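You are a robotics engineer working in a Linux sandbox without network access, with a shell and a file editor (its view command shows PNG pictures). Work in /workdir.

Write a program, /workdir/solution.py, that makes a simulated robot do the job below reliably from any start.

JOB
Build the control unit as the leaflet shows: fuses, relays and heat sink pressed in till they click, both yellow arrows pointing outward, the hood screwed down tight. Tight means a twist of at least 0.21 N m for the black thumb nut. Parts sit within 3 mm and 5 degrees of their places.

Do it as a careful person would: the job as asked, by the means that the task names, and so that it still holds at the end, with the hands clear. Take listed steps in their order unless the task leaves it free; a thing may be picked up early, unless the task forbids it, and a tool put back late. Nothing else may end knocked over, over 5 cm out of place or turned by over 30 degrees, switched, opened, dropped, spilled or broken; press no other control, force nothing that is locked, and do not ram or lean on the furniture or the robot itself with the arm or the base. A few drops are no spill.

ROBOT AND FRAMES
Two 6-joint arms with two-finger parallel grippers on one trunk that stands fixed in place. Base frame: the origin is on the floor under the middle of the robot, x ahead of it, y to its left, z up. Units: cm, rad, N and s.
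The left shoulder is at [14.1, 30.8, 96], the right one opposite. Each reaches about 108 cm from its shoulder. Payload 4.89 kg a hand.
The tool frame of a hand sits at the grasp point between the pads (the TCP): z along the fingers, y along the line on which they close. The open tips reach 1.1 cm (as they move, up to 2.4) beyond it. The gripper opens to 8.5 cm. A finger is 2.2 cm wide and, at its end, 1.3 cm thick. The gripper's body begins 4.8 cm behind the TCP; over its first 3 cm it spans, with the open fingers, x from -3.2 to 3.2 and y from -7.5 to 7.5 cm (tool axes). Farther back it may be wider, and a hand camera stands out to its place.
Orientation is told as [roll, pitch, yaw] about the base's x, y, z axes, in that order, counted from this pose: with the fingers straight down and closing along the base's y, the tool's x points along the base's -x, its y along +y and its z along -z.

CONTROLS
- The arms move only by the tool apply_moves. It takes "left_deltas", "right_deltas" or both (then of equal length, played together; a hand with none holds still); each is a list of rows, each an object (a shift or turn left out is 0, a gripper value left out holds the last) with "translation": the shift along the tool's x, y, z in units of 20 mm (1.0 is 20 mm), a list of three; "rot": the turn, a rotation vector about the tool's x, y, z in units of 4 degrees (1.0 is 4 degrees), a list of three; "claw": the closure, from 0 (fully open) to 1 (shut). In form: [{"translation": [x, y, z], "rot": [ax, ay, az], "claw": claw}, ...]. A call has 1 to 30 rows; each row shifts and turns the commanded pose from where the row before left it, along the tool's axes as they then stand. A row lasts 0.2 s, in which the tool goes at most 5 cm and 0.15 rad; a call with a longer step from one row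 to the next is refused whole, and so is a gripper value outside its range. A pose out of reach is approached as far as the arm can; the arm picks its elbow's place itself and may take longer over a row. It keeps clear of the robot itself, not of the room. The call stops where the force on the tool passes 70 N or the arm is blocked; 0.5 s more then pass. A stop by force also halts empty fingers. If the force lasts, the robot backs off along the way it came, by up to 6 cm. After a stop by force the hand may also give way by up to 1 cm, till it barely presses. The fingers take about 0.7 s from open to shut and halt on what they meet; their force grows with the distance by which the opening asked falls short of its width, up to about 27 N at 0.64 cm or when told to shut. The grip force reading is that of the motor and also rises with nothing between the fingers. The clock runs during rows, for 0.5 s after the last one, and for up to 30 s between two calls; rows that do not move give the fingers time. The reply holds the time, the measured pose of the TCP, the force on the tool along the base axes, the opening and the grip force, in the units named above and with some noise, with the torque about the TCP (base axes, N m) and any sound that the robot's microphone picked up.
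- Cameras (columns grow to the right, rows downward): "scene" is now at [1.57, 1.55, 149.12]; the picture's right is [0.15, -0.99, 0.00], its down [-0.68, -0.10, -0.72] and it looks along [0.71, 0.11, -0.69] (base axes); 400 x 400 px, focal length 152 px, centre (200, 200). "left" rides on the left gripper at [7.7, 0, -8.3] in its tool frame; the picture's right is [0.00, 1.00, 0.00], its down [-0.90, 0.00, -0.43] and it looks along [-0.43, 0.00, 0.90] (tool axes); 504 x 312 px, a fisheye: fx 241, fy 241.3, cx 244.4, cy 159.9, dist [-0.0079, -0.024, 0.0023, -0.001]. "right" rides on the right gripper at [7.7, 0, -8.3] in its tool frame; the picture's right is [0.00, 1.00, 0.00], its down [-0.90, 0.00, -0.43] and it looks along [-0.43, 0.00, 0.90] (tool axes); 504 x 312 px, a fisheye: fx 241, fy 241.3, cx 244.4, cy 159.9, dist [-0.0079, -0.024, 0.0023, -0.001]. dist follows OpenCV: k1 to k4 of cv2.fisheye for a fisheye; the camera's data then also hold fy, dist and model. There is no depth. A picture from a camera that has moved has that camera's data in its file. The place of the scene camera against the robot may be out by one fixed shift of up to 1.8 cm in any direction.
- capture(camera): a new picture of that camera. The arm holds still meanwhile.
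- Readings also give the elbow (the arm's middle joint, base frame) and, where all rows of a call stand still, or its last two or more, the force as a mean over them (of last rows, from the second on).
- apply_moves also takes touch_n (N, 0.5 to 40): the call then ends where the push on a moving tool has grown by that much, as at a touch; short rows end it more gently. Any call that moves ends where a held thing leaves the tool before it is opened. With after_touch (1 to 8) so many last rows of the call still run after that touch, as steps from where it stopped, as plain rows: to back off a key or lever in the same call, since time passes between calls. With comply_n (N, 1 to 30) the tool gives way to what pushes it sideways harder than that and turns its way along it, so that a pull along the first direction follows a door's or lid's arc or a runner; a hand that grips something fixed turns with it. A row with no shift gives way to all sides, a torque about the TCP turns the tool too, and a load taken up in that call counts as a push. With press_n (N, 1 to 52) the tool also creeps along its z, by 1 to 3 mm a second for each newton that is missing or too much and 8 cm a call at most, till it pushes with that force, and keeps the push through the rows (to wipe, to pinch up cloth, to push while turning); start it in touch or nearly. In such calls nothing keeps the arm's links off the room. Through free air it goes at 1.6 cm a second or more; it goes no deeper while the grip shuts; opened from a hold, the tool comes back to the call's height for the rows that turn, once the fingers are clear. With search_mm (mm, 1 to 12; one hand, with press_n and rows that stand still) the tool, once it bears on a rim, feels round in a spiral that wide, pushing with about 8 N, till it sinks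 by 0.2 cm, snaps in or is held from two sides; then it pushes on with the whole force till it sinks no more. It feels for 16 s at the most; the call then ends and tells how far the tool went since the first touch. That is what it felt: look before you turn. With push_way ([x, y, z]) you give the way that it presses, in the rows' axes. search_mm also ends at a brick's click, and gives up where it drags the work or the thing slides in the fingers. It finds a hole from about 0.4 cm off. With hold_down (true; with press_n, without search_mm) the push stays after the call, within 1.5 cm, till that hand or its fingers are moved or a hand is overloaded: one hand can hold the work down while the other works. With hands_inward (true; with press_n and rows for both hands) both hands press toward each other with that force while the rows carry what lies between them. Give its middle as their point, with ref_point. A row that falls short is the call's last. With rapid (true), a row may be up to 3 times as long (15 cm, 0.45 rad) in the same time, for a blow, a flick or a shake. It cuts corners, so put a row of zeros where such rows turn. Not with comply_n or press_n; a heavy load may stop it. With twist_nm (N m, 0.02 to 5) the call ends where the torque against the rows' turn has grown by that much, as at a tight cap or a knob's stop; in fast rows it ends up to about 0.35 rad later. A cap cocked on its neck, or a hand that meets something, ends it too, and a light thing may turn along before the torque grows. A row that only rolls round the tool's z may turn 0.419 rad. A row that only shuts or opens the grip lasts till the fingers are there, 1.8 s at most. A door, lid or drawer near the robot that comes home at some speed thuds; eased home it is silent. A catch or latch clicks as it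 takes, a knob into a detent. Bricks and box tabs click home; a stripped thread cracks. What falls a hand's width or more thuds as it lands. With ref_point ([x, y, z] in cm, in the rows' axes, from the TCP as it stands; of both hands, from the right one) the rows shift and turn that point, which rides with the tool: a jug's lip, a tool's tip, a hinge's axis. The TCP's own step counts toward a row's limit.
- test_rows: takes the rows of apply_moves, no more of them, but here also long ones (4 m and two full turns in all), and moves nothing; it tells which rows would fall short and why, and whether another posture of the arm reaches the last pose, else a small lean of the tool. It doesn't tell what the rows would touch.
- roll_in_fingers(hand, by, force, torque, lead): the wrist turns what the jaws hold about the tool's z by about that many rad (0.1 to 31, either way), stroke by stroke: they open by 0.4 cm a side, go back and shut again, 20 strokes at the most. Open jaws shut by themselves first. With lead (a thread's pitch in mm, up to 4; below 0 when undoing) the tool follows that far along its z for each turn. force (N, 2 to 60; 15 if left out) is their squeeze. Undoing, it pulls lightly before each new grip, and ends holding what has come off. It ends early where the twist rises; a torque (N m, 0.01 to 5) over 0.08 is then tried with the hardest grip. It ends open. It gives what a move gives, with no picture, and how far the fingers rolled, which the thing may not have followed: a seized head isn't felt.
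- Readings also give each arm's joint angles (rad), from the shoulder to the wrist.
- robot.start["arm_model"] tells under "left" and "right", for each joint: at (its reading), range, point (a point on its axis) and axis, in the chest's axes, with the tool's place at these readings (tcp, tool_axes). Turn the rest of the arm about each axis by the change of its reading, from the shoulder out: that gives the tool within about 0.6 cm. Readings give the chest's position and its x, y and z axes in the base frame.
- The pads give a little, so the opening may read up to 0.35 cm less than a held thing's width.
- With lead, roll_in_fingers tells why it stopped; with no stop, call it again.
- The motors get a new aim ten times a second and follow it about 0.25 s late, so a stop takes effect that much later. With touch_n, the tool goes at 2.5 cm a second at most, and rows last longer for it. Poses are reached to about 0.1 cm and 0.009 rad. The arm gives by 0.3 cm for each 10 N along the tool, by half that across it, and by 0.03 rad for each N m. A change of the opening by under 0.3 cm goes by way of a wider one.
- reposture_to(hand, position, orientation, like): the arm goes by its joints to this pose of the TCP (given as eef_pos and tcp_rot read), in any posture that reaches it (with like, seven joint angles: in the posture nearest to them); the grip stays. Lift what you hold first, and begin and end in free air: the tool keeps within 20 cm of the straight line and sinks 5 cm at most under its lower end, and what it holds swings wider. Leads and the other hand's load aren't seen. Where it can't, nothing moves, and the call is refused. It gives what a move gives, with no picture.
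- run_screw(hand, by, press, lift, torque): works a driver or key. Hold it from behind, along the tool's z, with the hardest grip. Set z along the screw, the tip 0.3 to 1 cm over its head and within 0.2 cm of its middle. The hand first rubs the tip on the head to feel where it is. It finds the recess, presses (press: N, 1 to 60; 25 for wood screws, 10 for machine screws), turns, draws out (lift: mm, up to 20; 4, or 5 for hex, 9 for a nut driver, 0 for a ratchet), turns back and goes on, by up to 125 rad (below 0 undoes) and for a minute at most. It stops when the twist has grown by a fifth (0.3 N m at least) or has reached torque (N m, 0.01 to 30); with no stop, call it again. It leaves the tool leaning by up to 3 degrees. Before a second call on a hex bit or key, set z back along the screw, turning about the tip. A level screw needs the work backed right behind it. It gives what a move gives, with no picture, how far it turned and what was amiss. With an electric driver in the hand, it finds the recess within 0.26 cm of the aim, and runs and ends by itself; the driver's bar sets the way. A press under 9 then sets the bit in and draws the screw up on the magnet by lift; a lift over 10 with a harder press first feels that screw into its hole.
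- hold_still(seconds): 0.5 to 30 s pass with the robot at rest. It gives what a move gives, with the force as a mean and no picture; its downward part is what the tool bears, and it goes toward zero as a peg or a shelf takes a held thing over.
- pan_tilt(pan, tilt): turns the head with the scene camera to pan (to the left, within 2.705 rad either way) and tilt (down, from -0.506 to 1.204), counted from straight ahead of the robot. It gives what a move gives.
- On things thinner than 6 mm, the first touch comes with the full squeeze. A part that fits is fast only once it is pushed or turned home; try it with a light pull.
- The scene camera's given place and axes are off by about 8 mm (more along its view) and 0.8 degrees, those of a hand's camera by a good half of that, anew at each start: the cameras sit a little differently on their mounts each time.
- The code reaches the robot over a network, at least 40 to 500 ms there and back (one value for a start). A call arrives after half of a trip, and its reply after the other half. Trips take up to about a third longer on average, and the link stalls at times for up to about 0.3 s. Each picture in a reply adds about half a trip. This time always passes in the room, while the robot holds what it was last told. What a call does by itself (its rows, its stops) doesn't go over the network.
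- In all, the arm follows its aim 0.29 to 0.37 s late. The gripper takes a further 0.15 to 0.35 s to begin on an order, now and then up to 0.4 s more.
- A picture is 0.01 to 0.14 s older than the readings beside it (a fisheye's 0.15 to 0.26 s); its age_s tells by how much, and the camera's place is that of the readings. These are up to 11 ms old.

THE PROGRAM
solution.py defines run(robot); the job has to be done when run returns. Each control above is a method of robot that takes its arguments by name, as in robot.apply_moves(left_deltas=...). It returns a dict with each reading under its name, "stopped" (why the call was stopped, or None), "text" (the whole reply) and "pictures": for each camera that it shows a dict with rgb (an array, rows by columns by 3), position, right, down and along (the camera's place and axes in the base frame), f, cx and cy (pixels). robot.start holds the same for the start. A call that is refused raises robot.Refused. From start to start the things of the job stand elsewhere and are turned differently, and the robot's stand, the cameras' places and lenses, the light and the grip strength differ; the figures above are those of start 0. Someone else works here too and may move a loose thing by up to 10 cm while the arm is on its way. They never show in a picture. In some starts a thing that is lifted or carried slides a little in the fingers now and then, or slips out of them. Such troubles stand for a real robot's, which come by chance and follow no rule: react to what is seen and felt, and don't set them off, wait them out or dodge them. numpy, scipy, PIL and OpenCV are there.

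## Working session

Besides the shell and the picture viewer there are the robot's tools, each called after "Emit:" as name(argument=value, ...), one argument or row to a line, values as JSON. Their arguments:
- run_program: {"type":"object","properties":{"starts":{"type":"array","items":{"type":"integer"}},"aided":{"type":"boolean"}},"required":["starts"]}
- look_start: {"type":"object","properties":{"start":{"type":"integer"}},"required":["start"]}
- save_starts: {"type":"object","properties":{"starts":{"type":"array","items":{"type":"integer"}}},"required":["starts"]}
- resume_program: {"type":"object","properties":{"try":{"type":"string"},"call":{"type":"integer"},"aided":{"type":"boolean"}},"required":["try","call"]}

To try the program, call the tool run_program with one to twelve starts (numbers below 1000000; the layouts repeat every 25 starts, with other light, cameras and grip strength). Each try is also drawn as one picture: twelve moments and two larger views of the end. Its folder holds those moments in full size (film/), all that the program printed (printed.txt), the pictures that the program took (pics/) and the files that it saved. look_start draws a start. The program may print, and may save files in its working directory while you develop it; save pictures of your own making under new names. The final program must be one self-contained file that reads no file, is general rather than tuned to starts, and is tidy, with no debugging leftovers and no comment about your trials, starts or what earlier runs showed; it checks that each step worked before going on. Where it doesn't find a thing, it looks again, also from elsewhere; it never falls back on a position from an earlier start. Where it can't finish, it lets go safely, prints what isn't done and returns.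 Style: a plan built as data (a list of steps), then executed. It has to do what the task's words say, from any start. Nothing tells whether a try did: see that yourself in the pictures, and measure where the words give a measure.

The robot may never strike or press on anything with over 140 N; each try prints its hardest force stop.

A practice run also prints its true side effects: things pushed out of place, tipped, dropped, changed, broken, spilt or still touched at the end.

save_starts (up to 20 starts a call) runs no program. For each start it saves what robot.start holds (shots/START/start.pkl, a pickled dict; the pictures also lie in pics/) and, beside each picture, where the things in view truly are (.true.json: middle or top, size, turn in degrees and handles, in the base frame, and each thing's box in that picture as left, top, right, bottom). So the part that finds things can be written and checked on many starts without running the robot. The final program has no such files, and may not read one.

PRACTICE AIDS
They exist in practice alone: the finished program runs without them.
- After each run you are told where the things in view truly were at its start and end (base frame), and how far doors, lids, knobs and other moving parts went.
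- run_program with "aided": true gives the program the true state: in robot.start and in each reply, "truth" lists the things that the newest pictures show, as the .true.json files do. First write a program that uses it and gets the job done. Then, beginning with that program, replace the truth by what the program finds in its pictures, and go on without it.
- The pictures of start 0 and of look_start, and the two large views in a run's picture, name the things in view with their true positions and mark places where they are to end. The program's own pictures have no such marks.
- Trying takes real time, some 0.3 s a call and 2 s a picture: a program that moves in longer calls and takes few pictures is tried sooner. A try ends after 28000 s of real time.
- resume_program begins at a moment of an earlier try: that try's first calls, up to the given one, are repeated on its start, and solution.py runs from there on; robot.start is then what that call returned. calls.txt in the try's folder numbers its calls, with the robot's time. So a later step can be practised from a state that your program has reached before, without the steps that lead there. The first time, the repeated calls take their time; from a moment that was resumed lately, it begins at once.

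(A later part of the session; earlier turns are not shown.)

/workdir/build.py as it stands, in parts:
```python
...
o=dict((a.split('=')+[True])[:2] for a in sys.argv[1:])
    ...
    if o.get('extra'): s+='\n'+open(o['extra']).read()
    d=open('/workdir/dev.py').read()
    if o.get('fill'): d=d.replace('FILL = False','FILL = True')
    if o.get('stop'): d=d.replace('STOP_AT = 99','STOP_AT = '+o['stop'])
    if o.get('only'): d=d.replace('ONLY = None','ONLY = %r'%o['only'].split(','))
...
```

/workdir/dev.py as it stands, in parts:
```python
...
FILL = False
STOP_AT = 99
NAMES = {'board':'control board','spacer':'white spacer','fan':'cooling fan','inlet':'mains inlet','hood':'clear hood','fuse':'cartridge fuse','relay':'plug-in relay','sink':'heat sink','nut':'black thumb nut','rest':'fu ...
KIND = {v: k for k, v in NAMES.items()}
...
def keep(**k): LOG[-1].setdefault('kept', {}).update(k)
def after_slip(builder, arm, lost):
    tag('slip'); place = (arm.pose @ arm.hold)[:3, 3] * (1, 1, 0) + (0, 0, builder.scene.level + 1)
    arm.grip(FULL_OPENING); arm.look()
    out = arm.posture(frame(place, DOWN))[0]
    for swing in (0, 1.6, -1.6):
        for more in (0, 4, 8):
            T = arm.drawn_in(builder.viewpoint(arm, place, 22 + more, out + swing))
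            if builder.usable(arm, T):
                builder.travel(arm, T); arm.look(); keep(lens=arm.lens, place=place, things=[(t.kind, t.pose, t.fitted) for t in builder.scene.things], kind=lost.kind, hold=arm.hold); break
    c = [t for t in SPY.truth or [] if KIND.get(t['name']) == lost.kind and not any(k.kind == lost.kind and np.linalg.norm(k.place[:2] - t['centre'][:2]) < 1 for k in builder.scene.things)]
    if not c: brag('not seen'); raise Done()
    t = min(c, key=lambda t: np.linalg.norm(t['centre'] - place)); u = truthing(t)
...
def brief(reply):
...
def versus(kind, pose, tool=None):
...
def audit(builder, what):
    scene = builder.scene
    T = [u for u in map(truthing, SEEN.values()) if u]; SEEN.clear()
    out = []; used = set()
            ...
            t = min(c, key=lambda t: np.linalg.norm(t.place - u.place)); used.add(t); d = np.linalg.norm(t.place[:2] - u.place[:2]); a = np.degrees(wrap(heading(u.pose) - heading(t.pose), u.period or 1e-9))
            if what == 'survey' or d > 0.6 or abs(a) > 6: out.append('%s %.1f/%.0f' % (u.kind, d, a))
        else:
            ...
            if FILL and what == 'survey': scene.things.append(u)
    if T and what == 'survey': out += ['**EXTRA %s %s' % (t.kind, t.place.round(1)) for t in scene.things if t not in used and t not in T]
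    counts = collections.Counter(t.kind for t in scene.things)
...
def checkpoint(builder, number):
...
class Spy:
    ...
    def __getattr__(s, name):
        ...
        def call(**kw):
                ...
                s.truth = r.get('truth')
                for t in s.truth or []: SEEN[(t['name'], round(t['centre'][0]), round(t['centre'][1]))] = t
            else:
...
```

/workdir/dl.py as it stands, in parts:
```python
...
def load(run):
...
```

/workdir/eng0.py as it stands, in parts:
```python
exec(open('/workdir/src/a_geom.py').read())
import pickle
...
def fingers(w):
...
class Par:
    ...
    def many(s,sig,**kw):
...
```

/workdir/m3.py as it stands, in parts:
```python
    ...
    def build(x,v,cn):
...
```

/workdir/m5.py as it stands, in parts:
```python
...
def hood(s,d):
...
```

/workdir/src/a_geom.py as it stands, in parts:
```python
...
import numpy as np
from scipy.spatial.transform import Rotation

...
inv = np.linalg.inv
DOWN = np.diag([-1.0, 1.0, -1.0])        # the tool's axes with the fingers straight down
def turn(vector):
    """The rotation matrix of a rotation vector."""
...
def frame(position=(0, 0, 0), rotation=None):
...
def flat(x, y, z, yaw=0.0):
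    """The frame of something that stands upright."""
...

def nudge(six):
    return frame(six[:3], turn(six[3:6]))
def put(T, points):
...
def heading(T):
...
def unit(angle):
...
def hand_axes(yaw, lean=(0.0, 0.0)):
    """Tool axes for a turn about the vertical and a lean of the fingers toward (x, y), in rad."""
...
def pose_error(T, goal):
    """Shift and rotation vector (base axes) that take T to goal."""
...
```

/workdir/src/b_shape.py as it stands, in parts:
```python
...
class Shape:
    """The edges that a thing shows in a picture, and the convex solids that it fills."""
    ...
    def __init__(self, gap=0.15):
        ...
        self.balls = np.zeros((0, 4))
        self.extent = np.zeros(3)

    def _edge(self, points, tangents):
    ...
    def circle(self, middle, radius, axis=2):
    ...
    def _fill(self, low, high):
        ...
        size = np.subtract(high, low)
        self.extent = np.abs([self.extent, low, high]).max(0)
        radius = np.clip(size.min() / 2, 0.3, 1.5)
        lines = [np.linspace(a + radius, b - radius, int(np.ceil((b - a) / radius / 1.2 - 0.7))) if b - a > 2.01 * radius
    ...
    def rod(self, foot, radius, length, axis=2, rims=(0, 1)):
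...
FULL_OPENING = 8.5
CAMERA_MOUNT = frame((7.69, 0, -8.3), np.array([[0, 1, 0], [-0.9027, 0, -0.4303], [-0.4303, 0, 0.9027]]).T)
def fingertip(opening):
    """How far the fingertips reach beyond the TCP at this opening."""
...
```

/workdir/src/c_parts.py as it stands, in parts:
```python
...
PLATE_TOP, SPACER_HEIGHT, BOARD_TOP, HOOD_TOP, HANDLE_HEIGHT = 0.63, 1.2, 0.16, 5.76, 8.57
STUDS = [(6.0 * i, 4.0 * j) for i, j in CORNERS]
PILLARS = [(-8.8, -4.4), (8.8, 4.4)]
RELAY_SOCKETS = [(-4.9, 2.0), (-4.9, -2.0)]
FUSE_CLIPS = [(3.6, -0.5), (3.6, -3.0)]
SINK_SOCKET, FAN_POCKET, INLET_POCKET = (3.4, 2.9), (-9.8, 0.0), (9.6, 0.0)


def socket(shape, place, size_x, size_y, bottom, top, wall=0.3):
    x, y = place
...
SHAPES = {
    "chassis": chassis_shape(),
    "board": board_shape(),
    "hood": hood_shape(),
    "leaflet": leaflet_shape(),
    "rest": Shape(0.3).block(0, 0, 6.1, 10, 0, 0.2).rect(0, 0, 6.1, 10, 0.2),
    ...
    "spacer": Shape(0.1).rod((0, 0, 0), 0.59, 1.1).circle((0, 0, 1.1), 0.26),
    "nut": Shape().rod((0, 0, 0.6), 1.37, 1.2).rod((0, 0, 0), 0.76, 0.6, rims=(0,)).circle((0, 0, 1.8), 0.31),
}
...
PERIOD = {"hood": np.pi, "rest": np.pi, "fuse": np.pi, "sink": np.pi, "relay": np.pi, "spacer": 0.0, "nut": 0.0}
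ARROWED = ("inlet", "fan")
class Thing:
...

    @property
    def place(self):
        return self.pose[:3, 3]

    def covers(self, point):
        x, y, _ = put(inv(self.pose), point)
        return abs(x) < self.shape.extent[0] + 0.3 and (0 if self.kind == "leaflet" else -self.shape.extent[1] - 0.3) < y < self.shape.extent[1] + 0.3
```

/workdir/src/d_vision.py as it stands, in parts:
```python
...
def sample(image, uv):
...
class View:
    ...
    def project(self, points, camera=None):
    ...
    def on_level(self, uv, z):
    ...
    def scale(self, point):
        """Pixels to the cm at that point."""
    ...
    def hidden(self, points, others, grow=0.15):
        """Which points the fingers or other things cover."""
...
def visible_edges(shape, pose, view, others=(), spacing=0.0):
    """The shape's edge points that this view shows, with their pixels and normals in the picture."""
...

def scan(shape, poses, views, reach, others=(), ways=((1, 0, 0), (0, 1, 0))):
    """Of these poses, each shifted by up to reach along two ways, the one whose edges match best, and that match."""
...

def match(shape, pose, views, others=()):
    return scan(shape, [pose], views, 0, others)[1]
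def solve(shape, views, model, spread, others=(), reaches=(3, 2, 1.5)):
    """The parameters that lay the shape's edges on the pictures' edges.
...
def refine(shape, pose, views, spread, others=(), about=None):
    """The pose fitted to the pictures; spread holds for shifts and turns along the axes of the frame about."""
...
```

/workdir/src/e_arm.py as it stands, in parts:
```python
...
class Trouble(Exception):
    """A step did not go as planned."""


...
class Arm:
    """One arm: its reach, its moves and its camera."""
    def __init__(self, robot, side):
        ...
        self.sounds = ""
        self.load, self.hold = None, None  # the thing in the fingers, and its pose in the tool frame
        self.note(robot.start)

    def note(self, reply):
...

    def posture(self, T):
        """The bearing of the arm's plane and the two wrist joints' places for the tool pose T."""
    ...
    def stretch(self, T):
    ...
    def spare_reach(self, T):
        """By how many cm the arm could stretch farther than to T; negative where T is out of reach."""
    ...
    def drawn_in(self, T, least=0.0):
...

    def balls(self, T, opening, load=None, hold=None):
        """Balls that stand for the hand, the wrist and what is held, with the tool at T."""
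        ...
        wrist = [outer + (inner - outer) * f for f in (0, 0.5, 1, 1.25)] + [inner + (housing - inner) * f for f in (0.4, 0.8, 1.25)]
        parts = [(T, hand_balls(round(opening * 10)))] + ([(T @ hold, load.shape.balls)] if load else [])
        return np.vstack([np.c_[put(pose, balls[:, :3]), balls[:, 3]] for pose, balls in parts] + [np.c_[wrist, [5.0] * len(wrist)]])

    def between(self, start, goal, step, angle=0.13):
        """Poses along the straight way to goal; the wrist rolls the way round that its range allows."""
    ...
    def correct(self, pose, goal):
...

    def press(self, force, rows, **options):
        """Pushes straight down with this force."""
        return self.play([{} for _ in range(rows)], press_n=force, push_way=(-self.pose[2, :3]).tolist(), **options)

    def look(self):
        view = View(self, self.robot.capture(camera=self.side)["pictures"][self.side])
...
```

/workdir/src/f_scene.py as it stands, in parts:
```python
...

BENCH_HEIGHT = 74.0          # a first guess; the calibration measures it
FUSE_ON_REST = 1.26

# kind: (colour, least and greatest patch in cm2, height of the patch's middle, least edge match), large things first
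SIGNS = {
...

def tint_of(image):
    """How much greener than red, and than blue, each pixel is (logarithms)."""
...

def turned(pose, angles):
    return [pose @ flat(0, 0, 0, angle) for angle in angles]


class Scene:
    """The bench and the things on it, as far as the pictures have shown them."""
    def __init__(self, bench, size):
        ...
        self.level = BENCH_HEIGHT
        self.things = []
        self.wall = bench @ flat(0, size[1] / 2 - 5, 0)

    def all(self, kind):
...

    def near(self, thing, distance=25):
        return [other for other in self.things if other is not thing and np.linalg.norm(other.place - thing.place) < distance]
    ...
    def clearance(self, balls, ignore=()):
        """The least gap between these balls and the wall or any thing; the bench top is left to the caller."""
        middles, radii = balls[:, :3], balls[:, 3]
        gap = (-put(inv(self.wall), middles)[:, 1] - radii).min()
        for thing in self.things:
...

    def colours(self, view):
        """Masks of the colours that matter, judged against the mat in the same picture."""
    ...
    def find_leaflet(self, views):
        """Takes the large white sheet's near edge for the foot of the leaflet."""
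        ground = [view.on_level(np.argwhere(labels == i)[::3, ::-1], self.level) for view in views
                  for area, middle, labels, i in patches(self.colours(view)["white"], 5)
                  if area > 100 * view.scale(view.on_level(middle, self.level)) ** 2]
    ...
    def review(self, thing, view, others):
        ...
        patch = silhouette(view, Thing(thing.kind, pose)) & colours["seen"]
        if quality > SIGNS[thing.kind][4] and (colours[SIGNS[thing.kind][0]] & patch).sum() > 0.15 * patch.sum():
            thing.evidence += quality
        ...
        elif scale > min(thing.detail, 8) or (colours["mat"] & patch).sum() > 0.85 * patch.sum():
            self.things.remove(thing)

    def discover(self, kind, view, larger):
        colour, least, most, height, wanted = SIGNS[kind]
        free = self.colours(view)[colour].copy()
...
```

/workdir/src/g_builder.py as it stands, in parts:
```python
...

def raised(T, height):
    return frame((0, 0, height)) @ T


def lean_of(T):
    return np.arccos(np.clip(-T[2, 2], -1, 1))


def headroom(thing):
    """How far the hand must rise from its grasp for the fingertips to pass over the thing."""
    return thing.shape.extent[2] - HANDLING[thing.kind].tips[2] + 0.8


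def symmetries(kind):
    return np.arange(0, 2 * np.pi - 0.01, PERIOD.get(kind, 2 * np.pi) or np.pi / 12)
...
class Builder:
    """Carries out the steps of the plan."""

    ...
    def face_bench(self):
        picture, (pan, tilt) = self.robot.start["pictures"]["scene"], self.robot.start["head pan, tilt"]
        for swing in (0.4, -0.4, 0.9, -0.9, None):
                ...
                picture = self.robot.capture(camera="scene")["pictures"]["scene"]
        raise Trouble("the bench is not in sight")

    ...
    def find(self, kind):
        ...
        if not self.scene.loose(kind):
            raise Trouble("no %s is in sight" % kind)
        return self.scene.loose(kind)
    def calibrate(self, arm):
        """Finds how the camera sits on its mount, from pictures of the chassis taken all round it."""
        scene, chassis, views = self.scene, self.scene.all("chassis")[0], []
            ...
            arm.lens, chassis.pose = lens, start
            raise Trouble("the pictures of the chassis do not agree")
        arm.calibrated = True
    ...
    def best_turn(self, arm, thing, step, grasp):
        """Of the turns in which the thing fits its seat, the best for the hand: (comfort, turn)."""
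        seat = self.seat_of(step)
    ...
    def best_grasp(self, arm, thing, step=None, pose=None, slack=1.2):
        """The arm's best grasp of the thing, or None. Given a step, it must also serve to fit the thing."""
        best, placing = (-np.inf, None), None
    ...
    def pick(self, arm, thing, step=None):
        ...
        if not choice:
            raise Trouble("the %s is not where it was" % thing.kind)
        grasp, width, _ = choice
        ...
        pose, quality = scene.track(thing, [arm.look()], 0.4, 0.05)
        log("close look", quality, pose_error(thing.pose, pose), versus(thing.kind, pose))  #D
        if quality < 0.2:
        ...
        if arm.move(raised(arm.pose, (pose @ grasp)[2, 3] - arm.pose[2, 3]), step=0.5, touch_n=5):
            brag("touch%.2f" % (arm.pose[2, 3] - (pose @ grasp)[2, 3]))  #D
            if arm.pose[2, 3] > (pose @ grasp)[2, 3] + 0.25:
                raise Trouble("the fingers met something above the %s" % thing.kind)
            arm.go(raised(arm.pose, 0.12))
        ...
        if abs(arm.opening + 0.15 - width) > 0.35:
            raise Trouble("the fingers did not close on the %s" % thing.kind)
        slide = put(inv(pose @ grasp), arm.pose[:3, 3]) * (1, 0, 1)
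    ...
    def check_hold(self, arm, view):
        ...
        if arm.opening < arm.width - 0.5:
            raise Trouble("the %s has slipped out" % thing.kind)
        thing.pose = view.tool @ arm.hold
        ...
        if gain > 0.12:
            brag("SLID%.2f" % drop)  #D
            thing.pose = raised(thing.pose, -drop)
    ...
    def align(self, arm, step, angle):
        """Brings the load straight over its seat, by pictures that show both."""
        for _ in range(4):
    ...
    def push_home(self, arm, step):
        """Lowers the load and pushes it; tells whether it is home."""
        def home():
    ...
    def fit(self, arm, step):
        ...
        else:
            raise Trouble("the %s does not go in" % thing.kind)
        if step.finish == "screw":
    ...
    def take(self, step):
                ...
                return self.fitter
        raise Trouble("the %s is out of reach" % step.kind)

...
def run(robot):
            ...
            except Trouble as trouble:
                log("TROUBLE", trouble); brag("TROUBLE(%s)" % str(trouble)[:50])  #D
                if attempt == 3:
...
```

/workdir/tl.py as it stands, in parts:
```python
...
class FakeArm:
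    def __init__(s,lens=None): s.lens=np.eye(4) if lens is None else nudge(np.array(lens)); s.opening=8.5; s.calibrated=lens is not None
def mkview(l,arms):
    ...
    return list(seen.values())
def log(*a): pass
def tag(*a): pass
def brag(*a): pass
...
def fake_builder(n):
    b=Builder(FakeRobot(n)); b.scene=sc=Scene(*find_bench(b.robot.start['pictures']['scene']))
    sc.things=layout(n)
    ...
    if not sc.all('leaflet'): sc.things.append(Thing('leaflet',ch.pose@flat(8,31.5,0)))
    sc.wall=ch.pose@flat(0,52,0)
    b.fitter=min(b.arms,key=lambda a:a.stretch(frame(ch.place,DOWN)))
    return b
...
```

```bash
cd /workdir && mkdir -p old && cp -r src old/src_017 && cp dev.py old/dev_017.py && python - <<'E'
import re
def sub(f,a,b,n=1):
    s=open(f).read(); assert s.count(a)>=1,(f,a); open(f,'w').write(s.replace(a,b) if n==0 else s.replace(a,b,n))
# ---- vision: tiled scan
s=open('src/d_vision.py').read()
i=s.index('def scan('); j=s.index('def match(')
s=s[:i]+'''def scan(shape, poses, views, reach, others=()):
    """Of these poses, each shifted level by up to reach, the one whose edges match best, and that match (0 to 1)."""
    pixels = reach * max(view.scale(poses[0][:3, 3]) for view in views)
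    tiles = int(pixels / 22) + 1
    count = int(np.ceil(pixels / tiles))
    shifts = np.array(list(itertools.product(np.arange(-count, count + 1) / max(count, 1) * reach / tiles, repeat=2)))
    middles = (2 * np.arange(tiles) + 1 - tiles) * reach / tiles
    best = -np.inf, poses[0], 0.0
    for x, y, pose in itertools.product(middles, middles, poses):
        pose = frame((x, y, 0)) @ pose
        total, seen = np.zeros(len(shifts)), 6
        for view in views:
            points, uv, normals = visible_edges(shape, pose, view, others, spacing=2.5)
            if len(points):
                drift = np.stack([view.project(put(pose, points) + 0.1 * way) - uv for way in np.eye(3)[:2]]) * 10
                field = sample(view.directions, uv + np.tensordot(shifts, drift, 1))
                doubled = np.c_[normals[:, 0] ** 2 - normals[:, 1] ** 2, 2 * normals[:, 0] * normals[:, 1]]
                total += field.reshape(len(shifts), -1) @ doubled.ravel()
                seen += len(points)
        if total.max() / seen ** 0.5 > best[0]:
            best = total.max() / seen ** 0.5, frame((*shifts[total.argmax()], 0)) @ pose, total.max() / seen
    return best[1:]


'''+s[j:]
open('src/d_vision.py','w').write(s)
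sub('src/c_parts.py','Shape().rod((0, 0, 0.6), 1.37, 1.2).rod((0, 0, 0), 0.76, 0.6, rims=(0,)).circle((0, 0, 1.8), 0.31)','Shape().rod((0, 0, 0.65), 1.37, 1.19).rod((0, 0, 0), 0.76, 0.65, rims=(0,)).circle((0, 0, 1.84), 0.31)')
sub('src/a_geom.py','from scipy.spatial.transform import Rotation','from scipy.ndimage import maximum_filter1d\nfrom scipy.spatial.transform import Rotation')
sub('src/a_geom.py','def nudge(six):','''def raised(T, height):
    return frame((0, 0, height)) @ T


def at_height(T, z):
    return raised(T, z - T[2, 3])


def turned(T, angles):
    """T, turned about the vertical through its origin by each of these angles."""
    return [frame(T[:3, 3], turn((0, 0, angle)) @ T[:3, :3]) for angle in angles]


def nudge(six):''')
sub('src/f_scene.py','''def turned(pose, angles):
    return [pose @ flat(0, 0, 0, angle) for angle in angles]


''','')
sub('src/e_arm.py','''    """A step did not go as planned."""
''','''    """Something did not go as planned."""
''')
sub('src/e_arm.py','''        self.load, self.hold = None, None  # the thing in the fingers, and its pose in the tool frame
''','''        self.load = None                  # the thing in the fingers,
        self.hold, self.width = None, 0   # its pose in the tool frame and its width between the pads
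''')
sub('src/e_arm.py','''    def posture(self, T):''','''    @property
    def load_pose(self):
        return self.pose @ self.hold

    @property
    def holding(self):
        return self.load is not None and abs(self.opening - self.width) < 0.5

    def posture(self, T):''')
sub('src/e_arm.py','''    def look(self):''','''    def screw(self, angle):
        """Turns the load along a thread; tells how far the fingers rolled, and why they stopped short, or None."""
        reply = self.note(self.robot.roll_in_fingers(hand=self.side, by=angle, force=15, torque=TWIST, lead=np.copysign(10 * PITCH, angle)))
        return reply.get("fingers rolled", 0.0), reply["stopped"]

    def look(self):''')
sub('src/e_arm.py','''    def between(self, start''','''    def outward(self, place):
        """The bearing along which the arm reaches out to this place."""
        return self.posture(frame(place, DOWN))[0]

    def between(self, start''')
sub('src/e_arm.py','''    def balls(self, T, opening, load=None, hold=None):''','''    def balls(self, T, opening, loaded=False):''')
sub('src/e_arm.py','''([(T @ hold, load.shape.balls)] if load else [])''','''([(T @ self.hold, self.load.shape.balls)] if loaded else [])''')
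sub('src/c_parts.py','''SINK_SOCKET, FAN_POCKET, INLET_POCKET = (3.4, 2.9), (-9.8, 0.0), (9.6, 0.0)
''','''SINK_SOCKET, FAN_POCKET, INLET_POCKET = (3.4, 2.9), (-9.8, 0.0), (9.6, 0.0)
PITCH, THREAD = 0.1, 0.62        # a nut's way for each turn, and in all
TWIST = 0.3                      # N m; the job asks for 0.21 at least
''')
E
rm src/g_builder.py
cat > src/g_plan.py <<'E'


# ---------------------------------------------------------------- the plan

# A kind of part, the thing that takes it, its pose there, and how it is made fast.
Step = collections.namedtuple("Step", "kind host seat finish")

PLAN = [
    *[Step("spacer", "chassis", flat(*place, PLATE_TOP), "set") for place in STUDS],
    Step("board", "chassis", flat(0, 0, PLATE_TOP + SPACER_HEIGHT), "set"),
    *[Step("fuse", "board", flat(*place, 1.11), "click") for place in FUSE_CLIPS],
    Step("sink", "board", flat(*SINK_SOCKET, BOARD_TOP), "click"),
    *[Step("relay", "board", flat(*place, BOARD_TOP), "click") for place in RELAY_SOCKETS],
    Step("inlet", "chassis", flat(*INLET_POCKET, PLATE_TOP), "set"),
    Step("fan", "chassis", flat(*FAN_POCKET, PLATE_TOP, np.pi), "set"),
    Step("hood", "chassis", flat(0, 0, PLATE_TOP), "set"),
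    *[Step("nut", "hood", flat(*place, HOOD_TOP), "screw") for place in PILLARS],
]
STOCK = collections.Counter(["chassis", "rest"] + [step.kind for step in PLAN])

# The forces tried in turn to bring a part home, how near its seat it must then be, and the sideways steps tried if it sticks.
Finish = collections.namedtuple("Finish", "pushes home probe")

FINISHES = {
    "set": Finish((7, 9), 0.35, 0.15),
    "click": Finish((9, 14, 19, 24), None, 0.15),
    "screw": Finish((6, 8), THREAD + 0.33, 0.22),
}
PROBES = [(0, 0), (1, 0), (-1, 0), (0, 0.8), (0, -0.8), (2, 0), (-2, 0)]

# Where the fingertips go in the part's frame, its widths along y and x (None: not to be gripped so),
# and how far above its seat it is clear of what guides it in.
Handling = collections.namedtuple("Handling", "tips widths entry")

HANDLING = {
    "spacer": Handling((0, 0, 0.35), (1.18, None), 2.17),
    "board": Handling((-0.6, 0, 1.1), (2.8, None), 0.97),
    "fuse": Handling((0, 0, -0.35), (1.0, None), 0.6),
    "sink": Handling((0, 0, 1.15), (2.2, 3.0), 0.46),
    "relay": Handling((0, 0, 1.35), (2.1, 2.8), 0.57),
    "inlet": Handling((0, 0, 1.5), (5.0, 2.0), 0.93),
    "fan": Handling((0, 0, 3.2), (5.0, 1.5), 1.09),
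    "hood": Handling((0, 0, 7.5), (1.14, None), 1.65),
    "nut": Handling((0, 0, 0.8), (2.76, None), 1.41),
}

# The tool's pose in the part's frame, the width between the pads, and how far the fingers lean along the pads.
Grasp = collections.namedtuple("Grasp", "tool width lean")

LEANS = (0, 0.2, -0.2, 0.35, -0.35, 0.5, -0.5, 0.65, -0.65, 0.78, -0.78)


def headroom(thing):
    """How far the hand must rise from its grasp for the fingertips to pass over the thing."""
    return thing.shape.extent[2] - HANDLING[thing.kind].tips[2] + 0.8


def symmetries(kind):
    return np.arange(0, 2 * np.pi - 0.01, PERIOD.get(kind, 2 * np.pi) or np.pi / 12)


def drawback(grasp):
    return 3 * np.arccos(np.clip(-grasp.tool[2, 2], -1, 1)) - abs(grasp.lean) + 0.1 * grasp.width


@functools.lru_cache(None)
def grasps(kind):
    """The ways to grip a part, the plainest first. Round bars may also be gripped from the side."""
    tips, widths, _ = HANDLING[kind]
    turns = symmetries(kind) if PERIOD.get(kind) == 0 else (0, np.pi)
    rolls = {"fuse": (0, 0.2, -0.2), "hood": (0, 0.2, -0.2, 0.4, -0.4, 0.6, -0.6)}.get(kind, (0,))
    bar = frame((0, 0, HANDLE_HEIGHT if kind == "hood" else 0))
    found = []
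    for yaw, width in zip((0, np.pi / 2), widths):
        for angle, roll, lean in itertools.product(turns if width else (), rolls, LEANS[3:7] if kind == "fuse" else LEANS):
            corner = np.copysign(1.1, lean)           # the pad's lowest corner stays at the height of the tips
            tool = (bar @ nudge((0, 0, 0, roll, 0, 0)) @ inv(bar) @ frame(tips, hand_axes(yaw + angle))
                    @ nudge((corner - 1.3 * lean, 0, 0, 0, -lean, 0)) @ frame((-corner, 0, -fingertip(width))))
            found.append(Grasp(tool, width, lean))
    return sorted(found, key=drawback)
E
cat > src/h_pilot.py <<'E'


# ---------------------------------------------------------------- getting about

HIGH = 112.0        # the TCP's height for moves before the bench is known
MARGIN = 1.8        # kept from all things while travelling


def viewpoint(target, distance, yaw, lean=(0, 0)):
    """The tool pose whose camera looks at target from this far."""
    camera = frame(rotation=hand_axes(yaw, lean)) @ CAMERA_MOUNT
    return frame(target - camera[:3, 2] * distance - camera[:3, 3], hand_axes(yaw, lean))


class Pilot:
    """Takes one hand at a time over the bench, clear of all that is known to be there."""

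    def __init__(self, robot):
        self.robot = robot
        self.arms = [Arm(robot, side) for side in ("left", "right")]
        self.scene = None
        self.busy = None          # the arm that is over the bench

    def gap(self, arm, T):
        balls = arm.balls(T, arm.opening, arm.load is not None)
        return min(self.scene.clearance(balls), (balls[:, 2] - balls[:, 3]).min() - self.scene.level)

    def usable(self, arm, T):
        return arm.spare_reach(T) > 0.7 and self.gap(arm, T) > MARGIN

    def passable(self, arm, start, goal, margin):
        return all(arm.spare_reach(T) > 0.1 and self.gap(arm, T) > margin for T in arm.between(start, goal, 1.5, 0.15))

    def clear_height(self, arm, T):
        """The least height, from that of T up, at which the hand is clear of everything."""
        heights = np.arange(T[2, 3], HIGH + 10, 0.75)
        return next((z for z in heights if self.gap(arm, arm.drawn_in(at_height(T, z))) > MARGIN), HIGH + 10)

    def route(self, arm, goal, step):
        """A clear way to goal, or None. A load is kept low."""
        start = arm.pose
        first, last = (min(1.0, self.gap(arm, T) - 0.15) for T in (start, goal))
        ends = [at_height(T, min(start[2, 3], goal[2, 3])) if arm.load else T for T in (start, goal)]
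        if self.passable(arm, start, goal, MARGIN) and (not arm.load or abs(start[2, 3] - goal[2, 3]) < 2):
            return [goal]
        for pull in (0, 8, 18, 30):
            corners = [ends[0]] + [arm.drawn_in(T, pull) for T in ends if pull] + [ends[1]]
            line = [ends[0]] + [T for leg in zip(corners, corners[1:]) for T in arm.between(*leg, step)]
            heights = [self.clear_height(arm, T) for T in line]
            heights[0], heights[-1] = max(heights[0], start[2, 3]), max(heights[-1], goal[2, 3])
            way = [arm.drawn_in(at_height(T, z)) for T, z in zip(line, maximum_filter1d(heights, 3))] + [goal]
            if all(self.passable(arm, *leg) for leg in zip([start] + way, way, [first] + [0.7] * (len(line) - 1) + [last])):
                return way
        return None

    def travel(self, arm, goal):
        if self.busy not in (None, arm):
            self.park(self.busy)
        self.busy = arm
        step = 1.6 if arm.load else 3.0
        way = self.route(arm, goal, step)
        if way is None:
            raise Trouble("there is no clear way for the %s hand" % arm.side)
        arm.go(*way, step=1.2 * step, rest=3)

    def park(self, arm):
        self.busy = arm
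        self.travel(arm, frame((42, np.copysign(36, arm.shoulder[1]), 108), hand_axes(0)))
        self.busy = None

    def look_at(self, target, distance, swing=0.0, arms=None):
        """A picture of this place from about this far, or None where no hand gets there."""
        options = []
        for arm, aside, more in itertools.product(arms or self.arms, (0, 0.7, -0.7, 1.4, -1.4), (0, 3, 6, 10)):
            wanted = viewpoint(target, distance + more, arm.outward(target) + swing + aside)
            T = arm.drawn_in(wanted)
            cost = np.linalg.norm(T - wanted) + more + 3 * abs(aside) + 4 * (arm is not self.busy)
            options.append((cost, arm, T))
        for cost, arm, T in sorted(options, key=lambda option: option[0]):
            if cost < 22 and self.usable(arm, T):
                if arm.opening < FULL_OPENING - 0.5:
                    arm.grip(FULL_OPENING)
                self.travel(arm, T)
                return arm.look()
        return None
E
cat > src/i_scout.py <<'E'


# ---------------------------------------------------------------- finding things

# From where the chassis is seen for the calibration: the hand's turn, its lean (outward, leftward) and the distance.
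CALIBRATION = [(0, (0, 0), 42), (0, (0.1, 0.5), 25), (0, (0.1, -0.5), 25), (-1.5, (0, 0), 25),
               (0, (0.4, 0), 28), (1.5, (0, 0), 25), (2.6, (0, 0), 25)]


def viewing_distance(kind):
    return 17 + 1.5 * SHAPES[kind].extent[:2].max()


class Scout(Pilot):
    """Finds the bench and the things on it."""

    fitter = None             # the arm nearest to the chassis

    def face_bench(self):
        picture, (pan, tilt) = self.robot.start["pictures"]["scene"], self.robot.start["head pan, tilt"]
        for swing in (0, 0.4, -0.4, 0.9, -0.9):
            if swing:
                self.robot.pan_tilt(pan=pan + swing, tilt=tilt)
                picture = self.robot.capture(camera="scene")["pictures"]["scene"]
            bench = find_bench(picture)
            if bench is not None:
                return Scene(*bench)
        raise Trouble("the bench is not in sight")

    def overview(self, inward, swing):
        """Pictures from high above, in a row along the bench."""
        scene, views = self.scene, []
        for along in np.array([-0.3, -0.1, 0.1, 0.3]) * scene.size[0]:
            place = put(scene.bench, (along, inward - scene.size[1] / 2, HIGH - scene.level))
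            T = frame(place, hand_axes(heading(scene.bench) + np.pi / 2 + swing))
            arm = min(self.arms, key=lambda arm: arm.stretch(T) - 8 * (arm is self.busy))
            if self.usable(arm, arm.drawn_in(T)):
                self.travel(arm, arm.drawn_in(T))
                views.append(arm.look())
        return views

    def survey(self):
        """Finds the bench, the leaflet and the chassis, calibrates the cameras and takes stock of the parts."""
        scene = self.scene = self.face_bench()
        for arm in self.arms:
            arm.go(at_height(arm.pose, HIGH), rest=0)
        self.park(self.arms[1])
        self.busy, views = self.arms[0], []
        tag("survey")  #D
        for inward, swing in ((15, 0.0), (22, 0.5), (8, -0.5)):
            views += self.overview(inward, swing)
            scene.measure_bench(views)
            scene.find_leaflet(views)
            scene.notice(views)
            if scene.all("chassis") and scene.all("leaflet"):
                break
        if not scene.all("chassis"):
            raise Trouble("the chassis is not in sight")
        chassis = scene.all("chassis")[0]
        chassis.fitted = True
        arms = sorted(self.arms, key=lambda arm: arm.stretch(frame(chassis.place, DOWN)))
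        self.fitter = arms[0]
        for arm in arms:
            views += self.calibrate(arm)
        if not self.fitter.calibrated:
            raise Trouble("the pictures of the chassis do not agree")
        scene.start_afresh([view for view in views if view.arm.calibrated])
        audit(self, "calibrated")  #D
        self.search(STOCK, chassis.place)
        audit(self, "survey")  #D

    def calibrate(self, arm):
        """Finds how the camera sits on its mount, from pictures of the chassis taken all round it."""
        scene, chassis, views = self.scene, self.scene.all("chassis")[0], []
        tag("calibrate")  #D
        outward = arm.outward(chassis.place)
        for swing, lean, distance in CALIBRATION:
            lean = turn((0, 0, outward))[:2, :2] @ lean
            options = (arm.drawn_in(viewpoint(chassis.place, distance + more, outward + swing, lean)) for more in (0, 4, 8))
            T = next((T for T in options if self.usable(arm, T)), None)
            if T is not None:
                self.travel(arm, T)
                views.append(arm.look())
        others, start = scene.near(chassis, 30), chassis.pose
        spread = [0.6] * 3 + [0.01] * 3 + ([1.5, 1.5, 0.5, 0.05] if arm is self.fitter else [0.3, 0.3, 0, 0.01])
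        x = solve(chassis.shape, views, lambda x, view: (start @ flat(*x[6:]), view.given @ nudge(x[:6])),
                  spread, others, (12, 10, 8, 6, 4, 3, 2, 1.5))
        arm.lens, pose = nudge(x[:6]), start @ flat(*x[6:])
        arm.calibrated = len(views) > 2 and match(chassis.shape, pose, views, others) > 0.3
        log("calibration", arm.side, x, match(chassis.shape, pose, views, others), len(views))  #D
        if arm.calibrated and arm is self.fitter:
            scene.set_level(pose[2, 3])
            chassis.pose = pose
        return views

    def search(self, kinds, centre, radius=np.inf, distance=25, swing=0.0, arms=None):
        """Looks closely at the mat, outward from centre, till all things of these kinds are known."""
        scene, views = self.scene, []
        tag("search")  #D
        spots = scene.spots(centre, radius)
        while len(spots) and any(scene.lacks(kind) for kind in kinds):
            view = self.look_at(spots[0], distance, swing, arms or [arm for arm in self.arms if arm.calibrated])
            spots = spots[1:]
            if view:
                views.append(view)
                scene.notice([view])
                spots = spots[~scene.shown(spots, view, distance + 4)]
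        return views

    def find(self, kind, near):
        """A loose thing of this kind that a close look has just confirmed; of several, the one nearest to this place."""
        scene, hands = self.scene, [arm for arm in self.arms if arm.calibrated]
        for attempt in range(6):
            if scene.lacks(kind):
                self.search([kind], scene.last_seen.get(kind, near), distance=viewing_distance(kind) + 5, swing=1.3 * (attempt % 3 - 1) * (attempt > 0))
            things = scene.surest(kind)
            if things:
                thing = min(things, key=lambda thing: np.linalg.norm(thing.place - near))
                tag("hover " + kind)  #D
                view = self.look_at(thing.place, viewing_distance(kind), arms=hands)
                if view:
                    scene.notice([view])
                audit(self, "hover")  #D
                if thing in scene.things:
                    return thing
        raise Trouble("no %s is in sight" % kind)
E
cat > src/j_builder.py <<'E'


# ---------------------------------------------------------------- building

class Builder(Scout):
    """Carries out the steps of the plan."""

    def seat_of(self, step):
        return self.scene.all(step.host)[0].pose @ step.seat

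    def above_seat(self, arm, step):
        return arm.load_pose[2, 3] - self.seat_of(step)[2, 3]

    # ------------------------------------------------------------ choosing a grasp

    def comfort(self, arm, thing, pose, grasp, slack):
        """How well the hand, open by slack, fits round the thing at this pose; below zero where it does not."""
        T = pose @ grasp.tool
        if min(arm.spare_reach(T), arm.spare_reach(raised(T, 4))) < 0.5:
            return -10
        balls = arm.balls(T, grasp.width + slack)
        own = (thing.shape.distance(put(inv(pose), balls[:, :3])) - balls[:, 3]).min()
        large = balls[balls[:, 3] > 1]
        gap = min(self.scene.clearance(balls, [thing]), (large[:, 2] - large[:, 3]).min() - self.scene.level - 1, 10 * own + 0.5)
        return gap + 0.1 if gap < -0.1 else min(gap + 0.1, 0.9) + 0.03 * (np.pi - abs(arm.roll(T)))

    def best_turn(self, arm, thing, step, grasp):
        """Of the turns in which the thing fits its seat, the best for the hand: (comfort, turn)."""
        seat = self.seat_of(step)
        return max((self.comfort(arm, thing, seat @ flat(0, 0, 0, angle), grasp, 0.4), angle) for angle in symmetries(thing.kind))

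    def best_grasp(self, arm, thing, step=None, pose=None, slack=1.2):
        """The arm's best grasp of the thing, or None. Given a step, it must also serve to fit the thing."""
        best, placing = (-np.inf, None), None
        for grasp in grasps(thing.kind):
            if 2 - drawback(grasp) < best[0] or (step and grasp.lean and thing.kind not in ("hood", "fuse")):
                continue
            picking = self.comfort(arm, thing, thing.pose if pose is None else pose, grasp, slack)
            if picking > 0:
                if placing is None or thing.period:
                    placing = self.best_turn(arm, thing, step, grasp)[0] if step else 1
                if placing > 0 and picking + placing - drawback(grasp) > best[0]:
                    best = picking + placing - drawback(grasp), grasp
        return best[1]

    # ------------------------------------------------------------ picking up and putting down

    def take(self, step):
        """Picks up a part for this step. One that cannot go straight to its seat is first put within easy reach."""
        hands = sorted((arm for arm in self.arms if arm.calibrated), key=lambda arm: arm is not self.fitter)
        near = self.seat_of(step)[:3, 3]
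        for _ in range(3):
            thing = self.find(step.kind, near)
            ways = [(arm, step) for arm in (hands if step.kind == "hood" else hands[:1])] + [(arm, None) for arm in hands]
            for arm, purpose in ways:
                grasp = self.best_grasp(arm, thing, purpose)
                if grasp:
                    break
            else:
                raise Trouble("the %s is out of reach" % step.kind)
            self.pick(arm, thing, grasp)
            if purpose:
                return arm
            self.put_down(arm, step)
            near = thing.place
        raise Trouble("the %s cannot be gripped so that it goes in" % step.kind)

    def pick(self, arm, thing, grasp):
        scene = self.scene
        log('grasp', arm.side, grasp.width, np.arccos(np.clip(-grasp.tool[2, 2], -1, 1)), arm.roll(thing.pose @ grasp.tool))  #D
        arm.grip(grasp.width + 1.6)
        self.travel(arm, raised(thing.pose @ grasp.tool, headroom(thing)))
        tag("close " + thing.kind)  #D
        pose, quality = scene.track(thing, [arm.look()], 0.4, 0.05)
        log("close look", quality, pose_error(thing.pose, pose), versus(thing.kind, pose))  #D
        if quality < 0.75 * SIGNS[thing.kind].match:
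            raise Trouble("the %s is not where it was" % thing.kind)
        thing.pose, goal = pose, pose @ grasp.tool
        arm.correct(arm.pose, at_height(goal, arm.pose[2, 3]))
        if arm.move(at_height(arm.pose, goal[2, 3]), step=0.5, touch_n=5):
            brag("touch%.2f" % (arm.pose[2, 3] - goal[2, 3]))  #D
            if arm.pose[2, 3] > goal[2, 3] + 0.25:
                raise Trouble("the fingers met something above the %s" % thing.kind)
            arm.go(raised(arm.pose, 0.12))
        arm.grip(0)
        log("gripped", arm.opening, arm.force, pose_error(arm.pose, goal))  #D
        if abs(arm.opening + 0.15 - grasp.width) > 0.35:
            raise Trouble("the fingers did not close on the %s" % thing.kind)
        along_pads = put(inv(goal), arm.pose[:3, 3]) * (1, 0, 1)
        arm.load, arm.hold, arm.width = thing, inv(grasp.tool @ frame(along_pads)), grasp.width
        scene.things.remove(thing)
        arm.go(raised(arm.pose, MARGIN + 0.3), step=1.0)
        tag("held " + thing.kind)  #D
        self.check_hold(arm, arm.look())

    def check_hold(self, arm, view):
        """Notices where the load has slid down in the fingers."""
        thing = arm.load
        if not arm.holding:
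            raise Trouble("the %s has slipped out" % thing.kind)
        thing.pose = arm.load_pose
        keep(hold=arm.hold, kind=thing.kind, lens=arm.lens)  #D
        drops = np.arange(-0.6, 1.31, 0.05)
        qualities = np.array([match(thing.shape, raised(thing.pose, -drop), [view]) for drop in drops])
        drop, gain = drops[qualities.argmax()], qualities.max() - qualities[np.abs(drops) < 0.16].max()
        log("hold", arm.opening, qualities.max(), drop, gain, versus(thing.kind, thing.pose, view.tool))  #D
        if gain > 0.12:
            brag("SLID%.2f" % drop)  #D
            thing.pose = raised(thing.pose, -drop)
            arm.hold = inv(arm.pose) @ thing.pose

    def free_spot(self, arm, step):
        """The nearest pose on the mat where arm can leave its load, if possible so that the fitting hand can take it on."""
        thing, scene, grasp = arm.load, self.scene, Grasp(inv(arm.hold), arm.width, 0)
        (x, y, _), yaw = arm.load_pose[:3, 3], heading(arm.load_pose)
        shifts = [(0, 0)] + [reach * unit(angle) for reach in range(2, 50, 2) for angle in np.linspace(0, 2 * np.pi, 6 + 2 * reach)[1:]]
        spots = sorted((np.hypot(*shift) + 8 * abs(swing), *shift, swing) for shift in shifts for swing in (0, 0.5, -0.5, 1.1, -1.1))
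        for handy, (_, dx, dy, swing) in itertools.product((True, False), spots):
            pose = flat(x + dx, y + dy, scene.level - thing.shape.bottom, yaw + swing)
            if handy and self.fitter.stretch(frame(put(pose, HANDLING[thing.kind].tips) + (0, 0, 10), DOWN)) > self.fitter.span - 1.5:
                continue
            balls = np.c_[put(pose, thing.shape.balls[:, :3]), thing.shape.balls[:, 3]]
            if (scene.inside_bench(balls[:, :3]).min() > 4 and scene.clearance(balls) > 2.5 and self.comfort(arm, thing, pose, grasp, 2) > 0.6
                    and (not handy or self.best_grasp(self.fitter, thing, step, pose, 3))):
                return pose
        raise Trouble("there is no room to put the %s down" % thing.kind)

    def put_down(self, arm, step):
        spot = self.free_spot(arm, step)
        log("spot", spot[:3, 3], heading(spot)); brag("down")  #D
        self.travel(arm, raised(spot, MARGIN + 0.3) @ inv(arm.hold))
        arm.move(raised(spot, -1.0) @ inv(arm.hold), step=0.3, touch_n=4)
        log("down", pose_error(arm.load_pose, spot))  #D
        self.release(arm, spot, 1.6)

    def release(self, arm, pose, slack):
        """Opens the fingers by slack and lifts them off the load, which now has this pose."""
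        thing, arm.load = arm.load, None
        thing.pose = pose
        self.scene.things.append(thing)
        arm.grip(arm.width + slack)
        arm.go(raised(arm.pose, headroom(thing) + 0.7), step=1.0, rest=0)

    # ------------------------------------------------------------ fitting

    def follow_unit(self, step, view):
        """Measures where the unit stands now, by the thing that takes this step's part or by the hood over it."""
        scene = self.scene
        host = ([hood for hood in scene.all("hood") if hood.fitted] + scene.all(step.host))[0]
        others = [thing for thing in scene.near(host) if thing.fitted]
        others += [arm.load for arm in self.arms if arm.load and arm.load.kind != "hood"]
        best, wanted = (host.pose, 0.0), 0.2 if step.kind == "hood" else 0.35
        for reach, swing in ((0.3, 0.01), (1.2, 0.12), (10, 0.3)):
            best = max(best, scene.track(host, [view], reach, swing, others), key=lambda result: result[1])
            log("host", reach, best[1], pose_error(host.pose, best[0]), versus(host.kind, best[0]))  #D
            if best[1] > wanted:
                scene.shift_unit(best[0] @ inv(host.pose))
                return
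            brag("WIDE")  #D
        raise Trouble("the %s is not where it was" % host.kind)

    def align(self, arm, step, angle):
        """Brings the load straight over its seat, by pictures that show both."""
        for _ in range(4):
            view = arm.look()
            self.check_hold(arm, view)
            self.follow_unit(step, view)
            goal = at_height(self.seat_of(step), arm.load_pose[2, 3]) @ flat(0, 0, 0, angle)
            log("align", pose_error(arm.load_pose, goal))  #D
            if np.linalg.norm(goal - arm.load_pose) > 2:
                raise Trouble("the unit has been moved")
            if not arm.correct(arm.load_pose, goal):
                break

    def push_home(self, arm, step):
        """Lowers the load and pushes it; tells whether it is home."""
        finish, arm.sounds = FINISHES[step.finish], ""

        def home():
            return "snap" in arm.sounds if finish.home is None else self.above_seat(arm, step) < finish.home

        arm.move(raised(arm.pose, -self.above_seat(arm, step) - 0.4), step=0.2, touch_n=4)
        log("lowered", self.above_seat(arm, step), arm.force, brief(arm.reply))  #D
        brag("t%.2f" % self.above_seat(arm, step))  #D
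        for force in finish.pushes:
            if not home():
                arm.press(force)
                log("pressed", force, self.above_seat(arm, step), arm.force, brief(arm.reply))  #D
                brag("p%.2f" % self.above_seat(arm, step))  #D
        return home()

    def screw_down(self, arm):
        """Turns the nut down its stud till the twist shows that it is tight. One that jams is taken off again."""
        start, rolled, whole = arm.pose[2, 3], 0.0, 2 * np.pi * THREAD / PITCH
        while rolled < 1.6 * whole:
            angle, stop = arm.screw(10.4)
            rolled += angle
            log("rolled", rolled, arm.force, stop, brief(arm.reply))  #D
            if stop:
                break
            arm.go(at_height(arm.pose, start - THREAD * min(rolled / whole, 1)))
        brag("r%.1f" % rolled)  #D
        tight = "twist" in (stop or "")
        if tight and rolled > 0.8 * whole:
            return
        while tight and rolled > -2 * np.pi:
            arm.screw(-10.4)
            rolled -= 10.4
        arm.grip(0)
        raise Trouble("the nut does not run down its stud")

    def fit(self, arm, step):
        thing, entry = arm.load, HANDLING[step.kind].entry
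        angle = self.best_turn(arm, thing, step, Grasp(inv(arm.hold), arm.width, 0))[1]
        tag("seat " + thing.kind)  #D
        goal = self.seat_of(step) @ flat(0, 0, 0, angle) @ inv(arm.hold)
        lift = next((lift for lift in entry + 0.7 + np.arange(12) if self.gap(arm, raised(goal, lift)) > 0.2), entry + 0.7)
        self.travel(arm, raised(goal, lift))
        self.align(arm, step, angle)
        if lift > entry + 1:
            arm.go(raised(arm.pose, entry + 0.7 - self.above_seat(arm, step)), step=0.5, touch_n=6, rest=3)
            self.align(arm, step, angle)
        height = arm.pose[2, 3]
        for offset in np.array(PROBES) * FINISHES[step.finish].probe:
            if offset.any():
                brag("probe")  #D
                arm.go(at_height(arm.pose, height), step=0.5, touch_n=10, rest=3)
                self.align(arm, step, angle)
                arm.go(arm.pose @ frame((*offset, 0)), step=0.5, rest=3)
            if self.push_home(arm, step):
                break
        else:
            raise Trouble("the %s does not go in" % thing.kind)
        if step.finish == "screw":
            self.screw_down(arm)
        thing.fitted = True
        self.release(arm, self.seat_of(step) @ flat(0, 0, 0, angle), 0.4)
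        return thing

    def inspect(self, arm, step, thing):
        """Checks that the part sits in its seat, the right way round, now that the hand has left it."""
        self.travel(arm, arm.drawn_in(raised(arm.pose, 5)))
        arm.grip(FULL_OPENING)
        tag("done " + thing.kind)  #D
        for swing in (None, 1.2, -1.2):
            view = arm.look() if swing is None else self.look_at(thing.place, viewing_distance(thing.kind), swing, [arm])
            if view is None:
                continue
            self.follow_unit(step, view)
            others = self.scene.near(thing)
            keep(pose=thing.pose, kind=thing.kind, lens=arm.lens)  #D
            pose = refine(thing.shape, thing.pose, [view], (0.05, 0.05, 0.4, 0.05, 0.05, 0.02), others)
            log("done", match(thing.shape, pose, [view], others), pose_error(thing.pose, pose), versus(thing.kind, thing.pose), arm.sounds)  #D
            if thing.kind in ARROWED and arrow_way(view, thing) < 0:
                thing.pose = thing.pose @ flat(0, 0, 0, np.pi)
                break
            if match(thing.shape, pose, [view], others) > 0.6 * SIGNS[thing.kind].match and abs(pose[2, 3] - thing.place[2]) < 0.45:
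                return
            brag("RELOOK")  #D
        thing.fitted = False
        raise Trouble("the %s does not sit right" % thing.kind)

    # ------------------------------------------------------------ whole steps

    def free_hand(self, step):
        """After trouble: puts down what the busy hand still holds, and lifts it clear."""
        arm = self.busy
        if arm is None:
            return
        arm.play([{}, {}])
        if arm.holding:
            if arm.move(raised(arm.pose, HANDLING[arm.load.kind].entry + 1), step=0.5, touch_n=10):
                self.release(arm, arm.load_pose, 0.4)
            else:
                self.put_down(arm, step)
            return
        if arm.load:
            after_slip(self, arm, arm.load)  #D
            self.scene.last_seen[arm.load.kind], arm.load = arm.load_pose[:3, 3], None
        arm.grip(arm.opening + 1)
        arm.move(arm.drawn_in(raised(arm.pose, 6)), step=1.0, touch_n=10)

    def carry_out(self, step):
        """Does one step; after trouble it begins again, with a fresh look at the part."""
        for tries_left in range(6)[::-1]:
            try:
                self.free_hand(step) if tries_left < 5 else None
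                arm = self.take(step)
                self.inspect(arm, step, self.fit(arm, step))
                return
            except (Trouble, self.robot.Refused) as trouble:
                log("TROUBLE", trouble); brag("TROUBLE(%s)" % str(trouble)[:50])  #D
                if not tries_left:
                    raise

    def withdraw(self, step):
        """Leaves the bench with empty hands."""
        for _ in range(3):
            try:
                if self.busy and self.busy.load:
                    self.free_hand(step)
                if self.busy:
                    self.park(self.busy)
            except (Trouble, self.robot.Refused) as trouble:
                print("While withdrawing: %s." % trouble)


def run(robot):
    builder, todo = Builder(robot), list(PLAN)
    try:
        builder.survey()
        while todo:
            if checkpoint(builder, len(PLAN) - len(todo)): todo.pop(0); continue  #D
            builder.carry_out(todo[0])
            todo.pop(0)
    except (Trouble, robot.Refused) as trouble:
        print("Stopped: %s." % trouble)
    builder.withdraw(todo[0] if todo else None)
    print("Not fitted: %s." % ", ".join(step.kind for step in todo) if todo else "The control unit is built.")
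E
python - <<'E'
def sub(f,a,b,n=1):
    s=open(f).read(); assert s.count(a)>=1,(f,a); open(f,'w').write(s.replace(a,b) if n==0 else s.replace(a,b,n))
sub('/workdir/src/e_arm.py','''    def press(self, force, rows, **options):
        """Pushes straight down with this force."""
        return self.play([{} for _ in range(rows)], press_n=force, push_way=(-self.pose[2, :3]).tolist(), **options)''','''    def press(self, force):
        """Pushes straight down with this force for a moment."""
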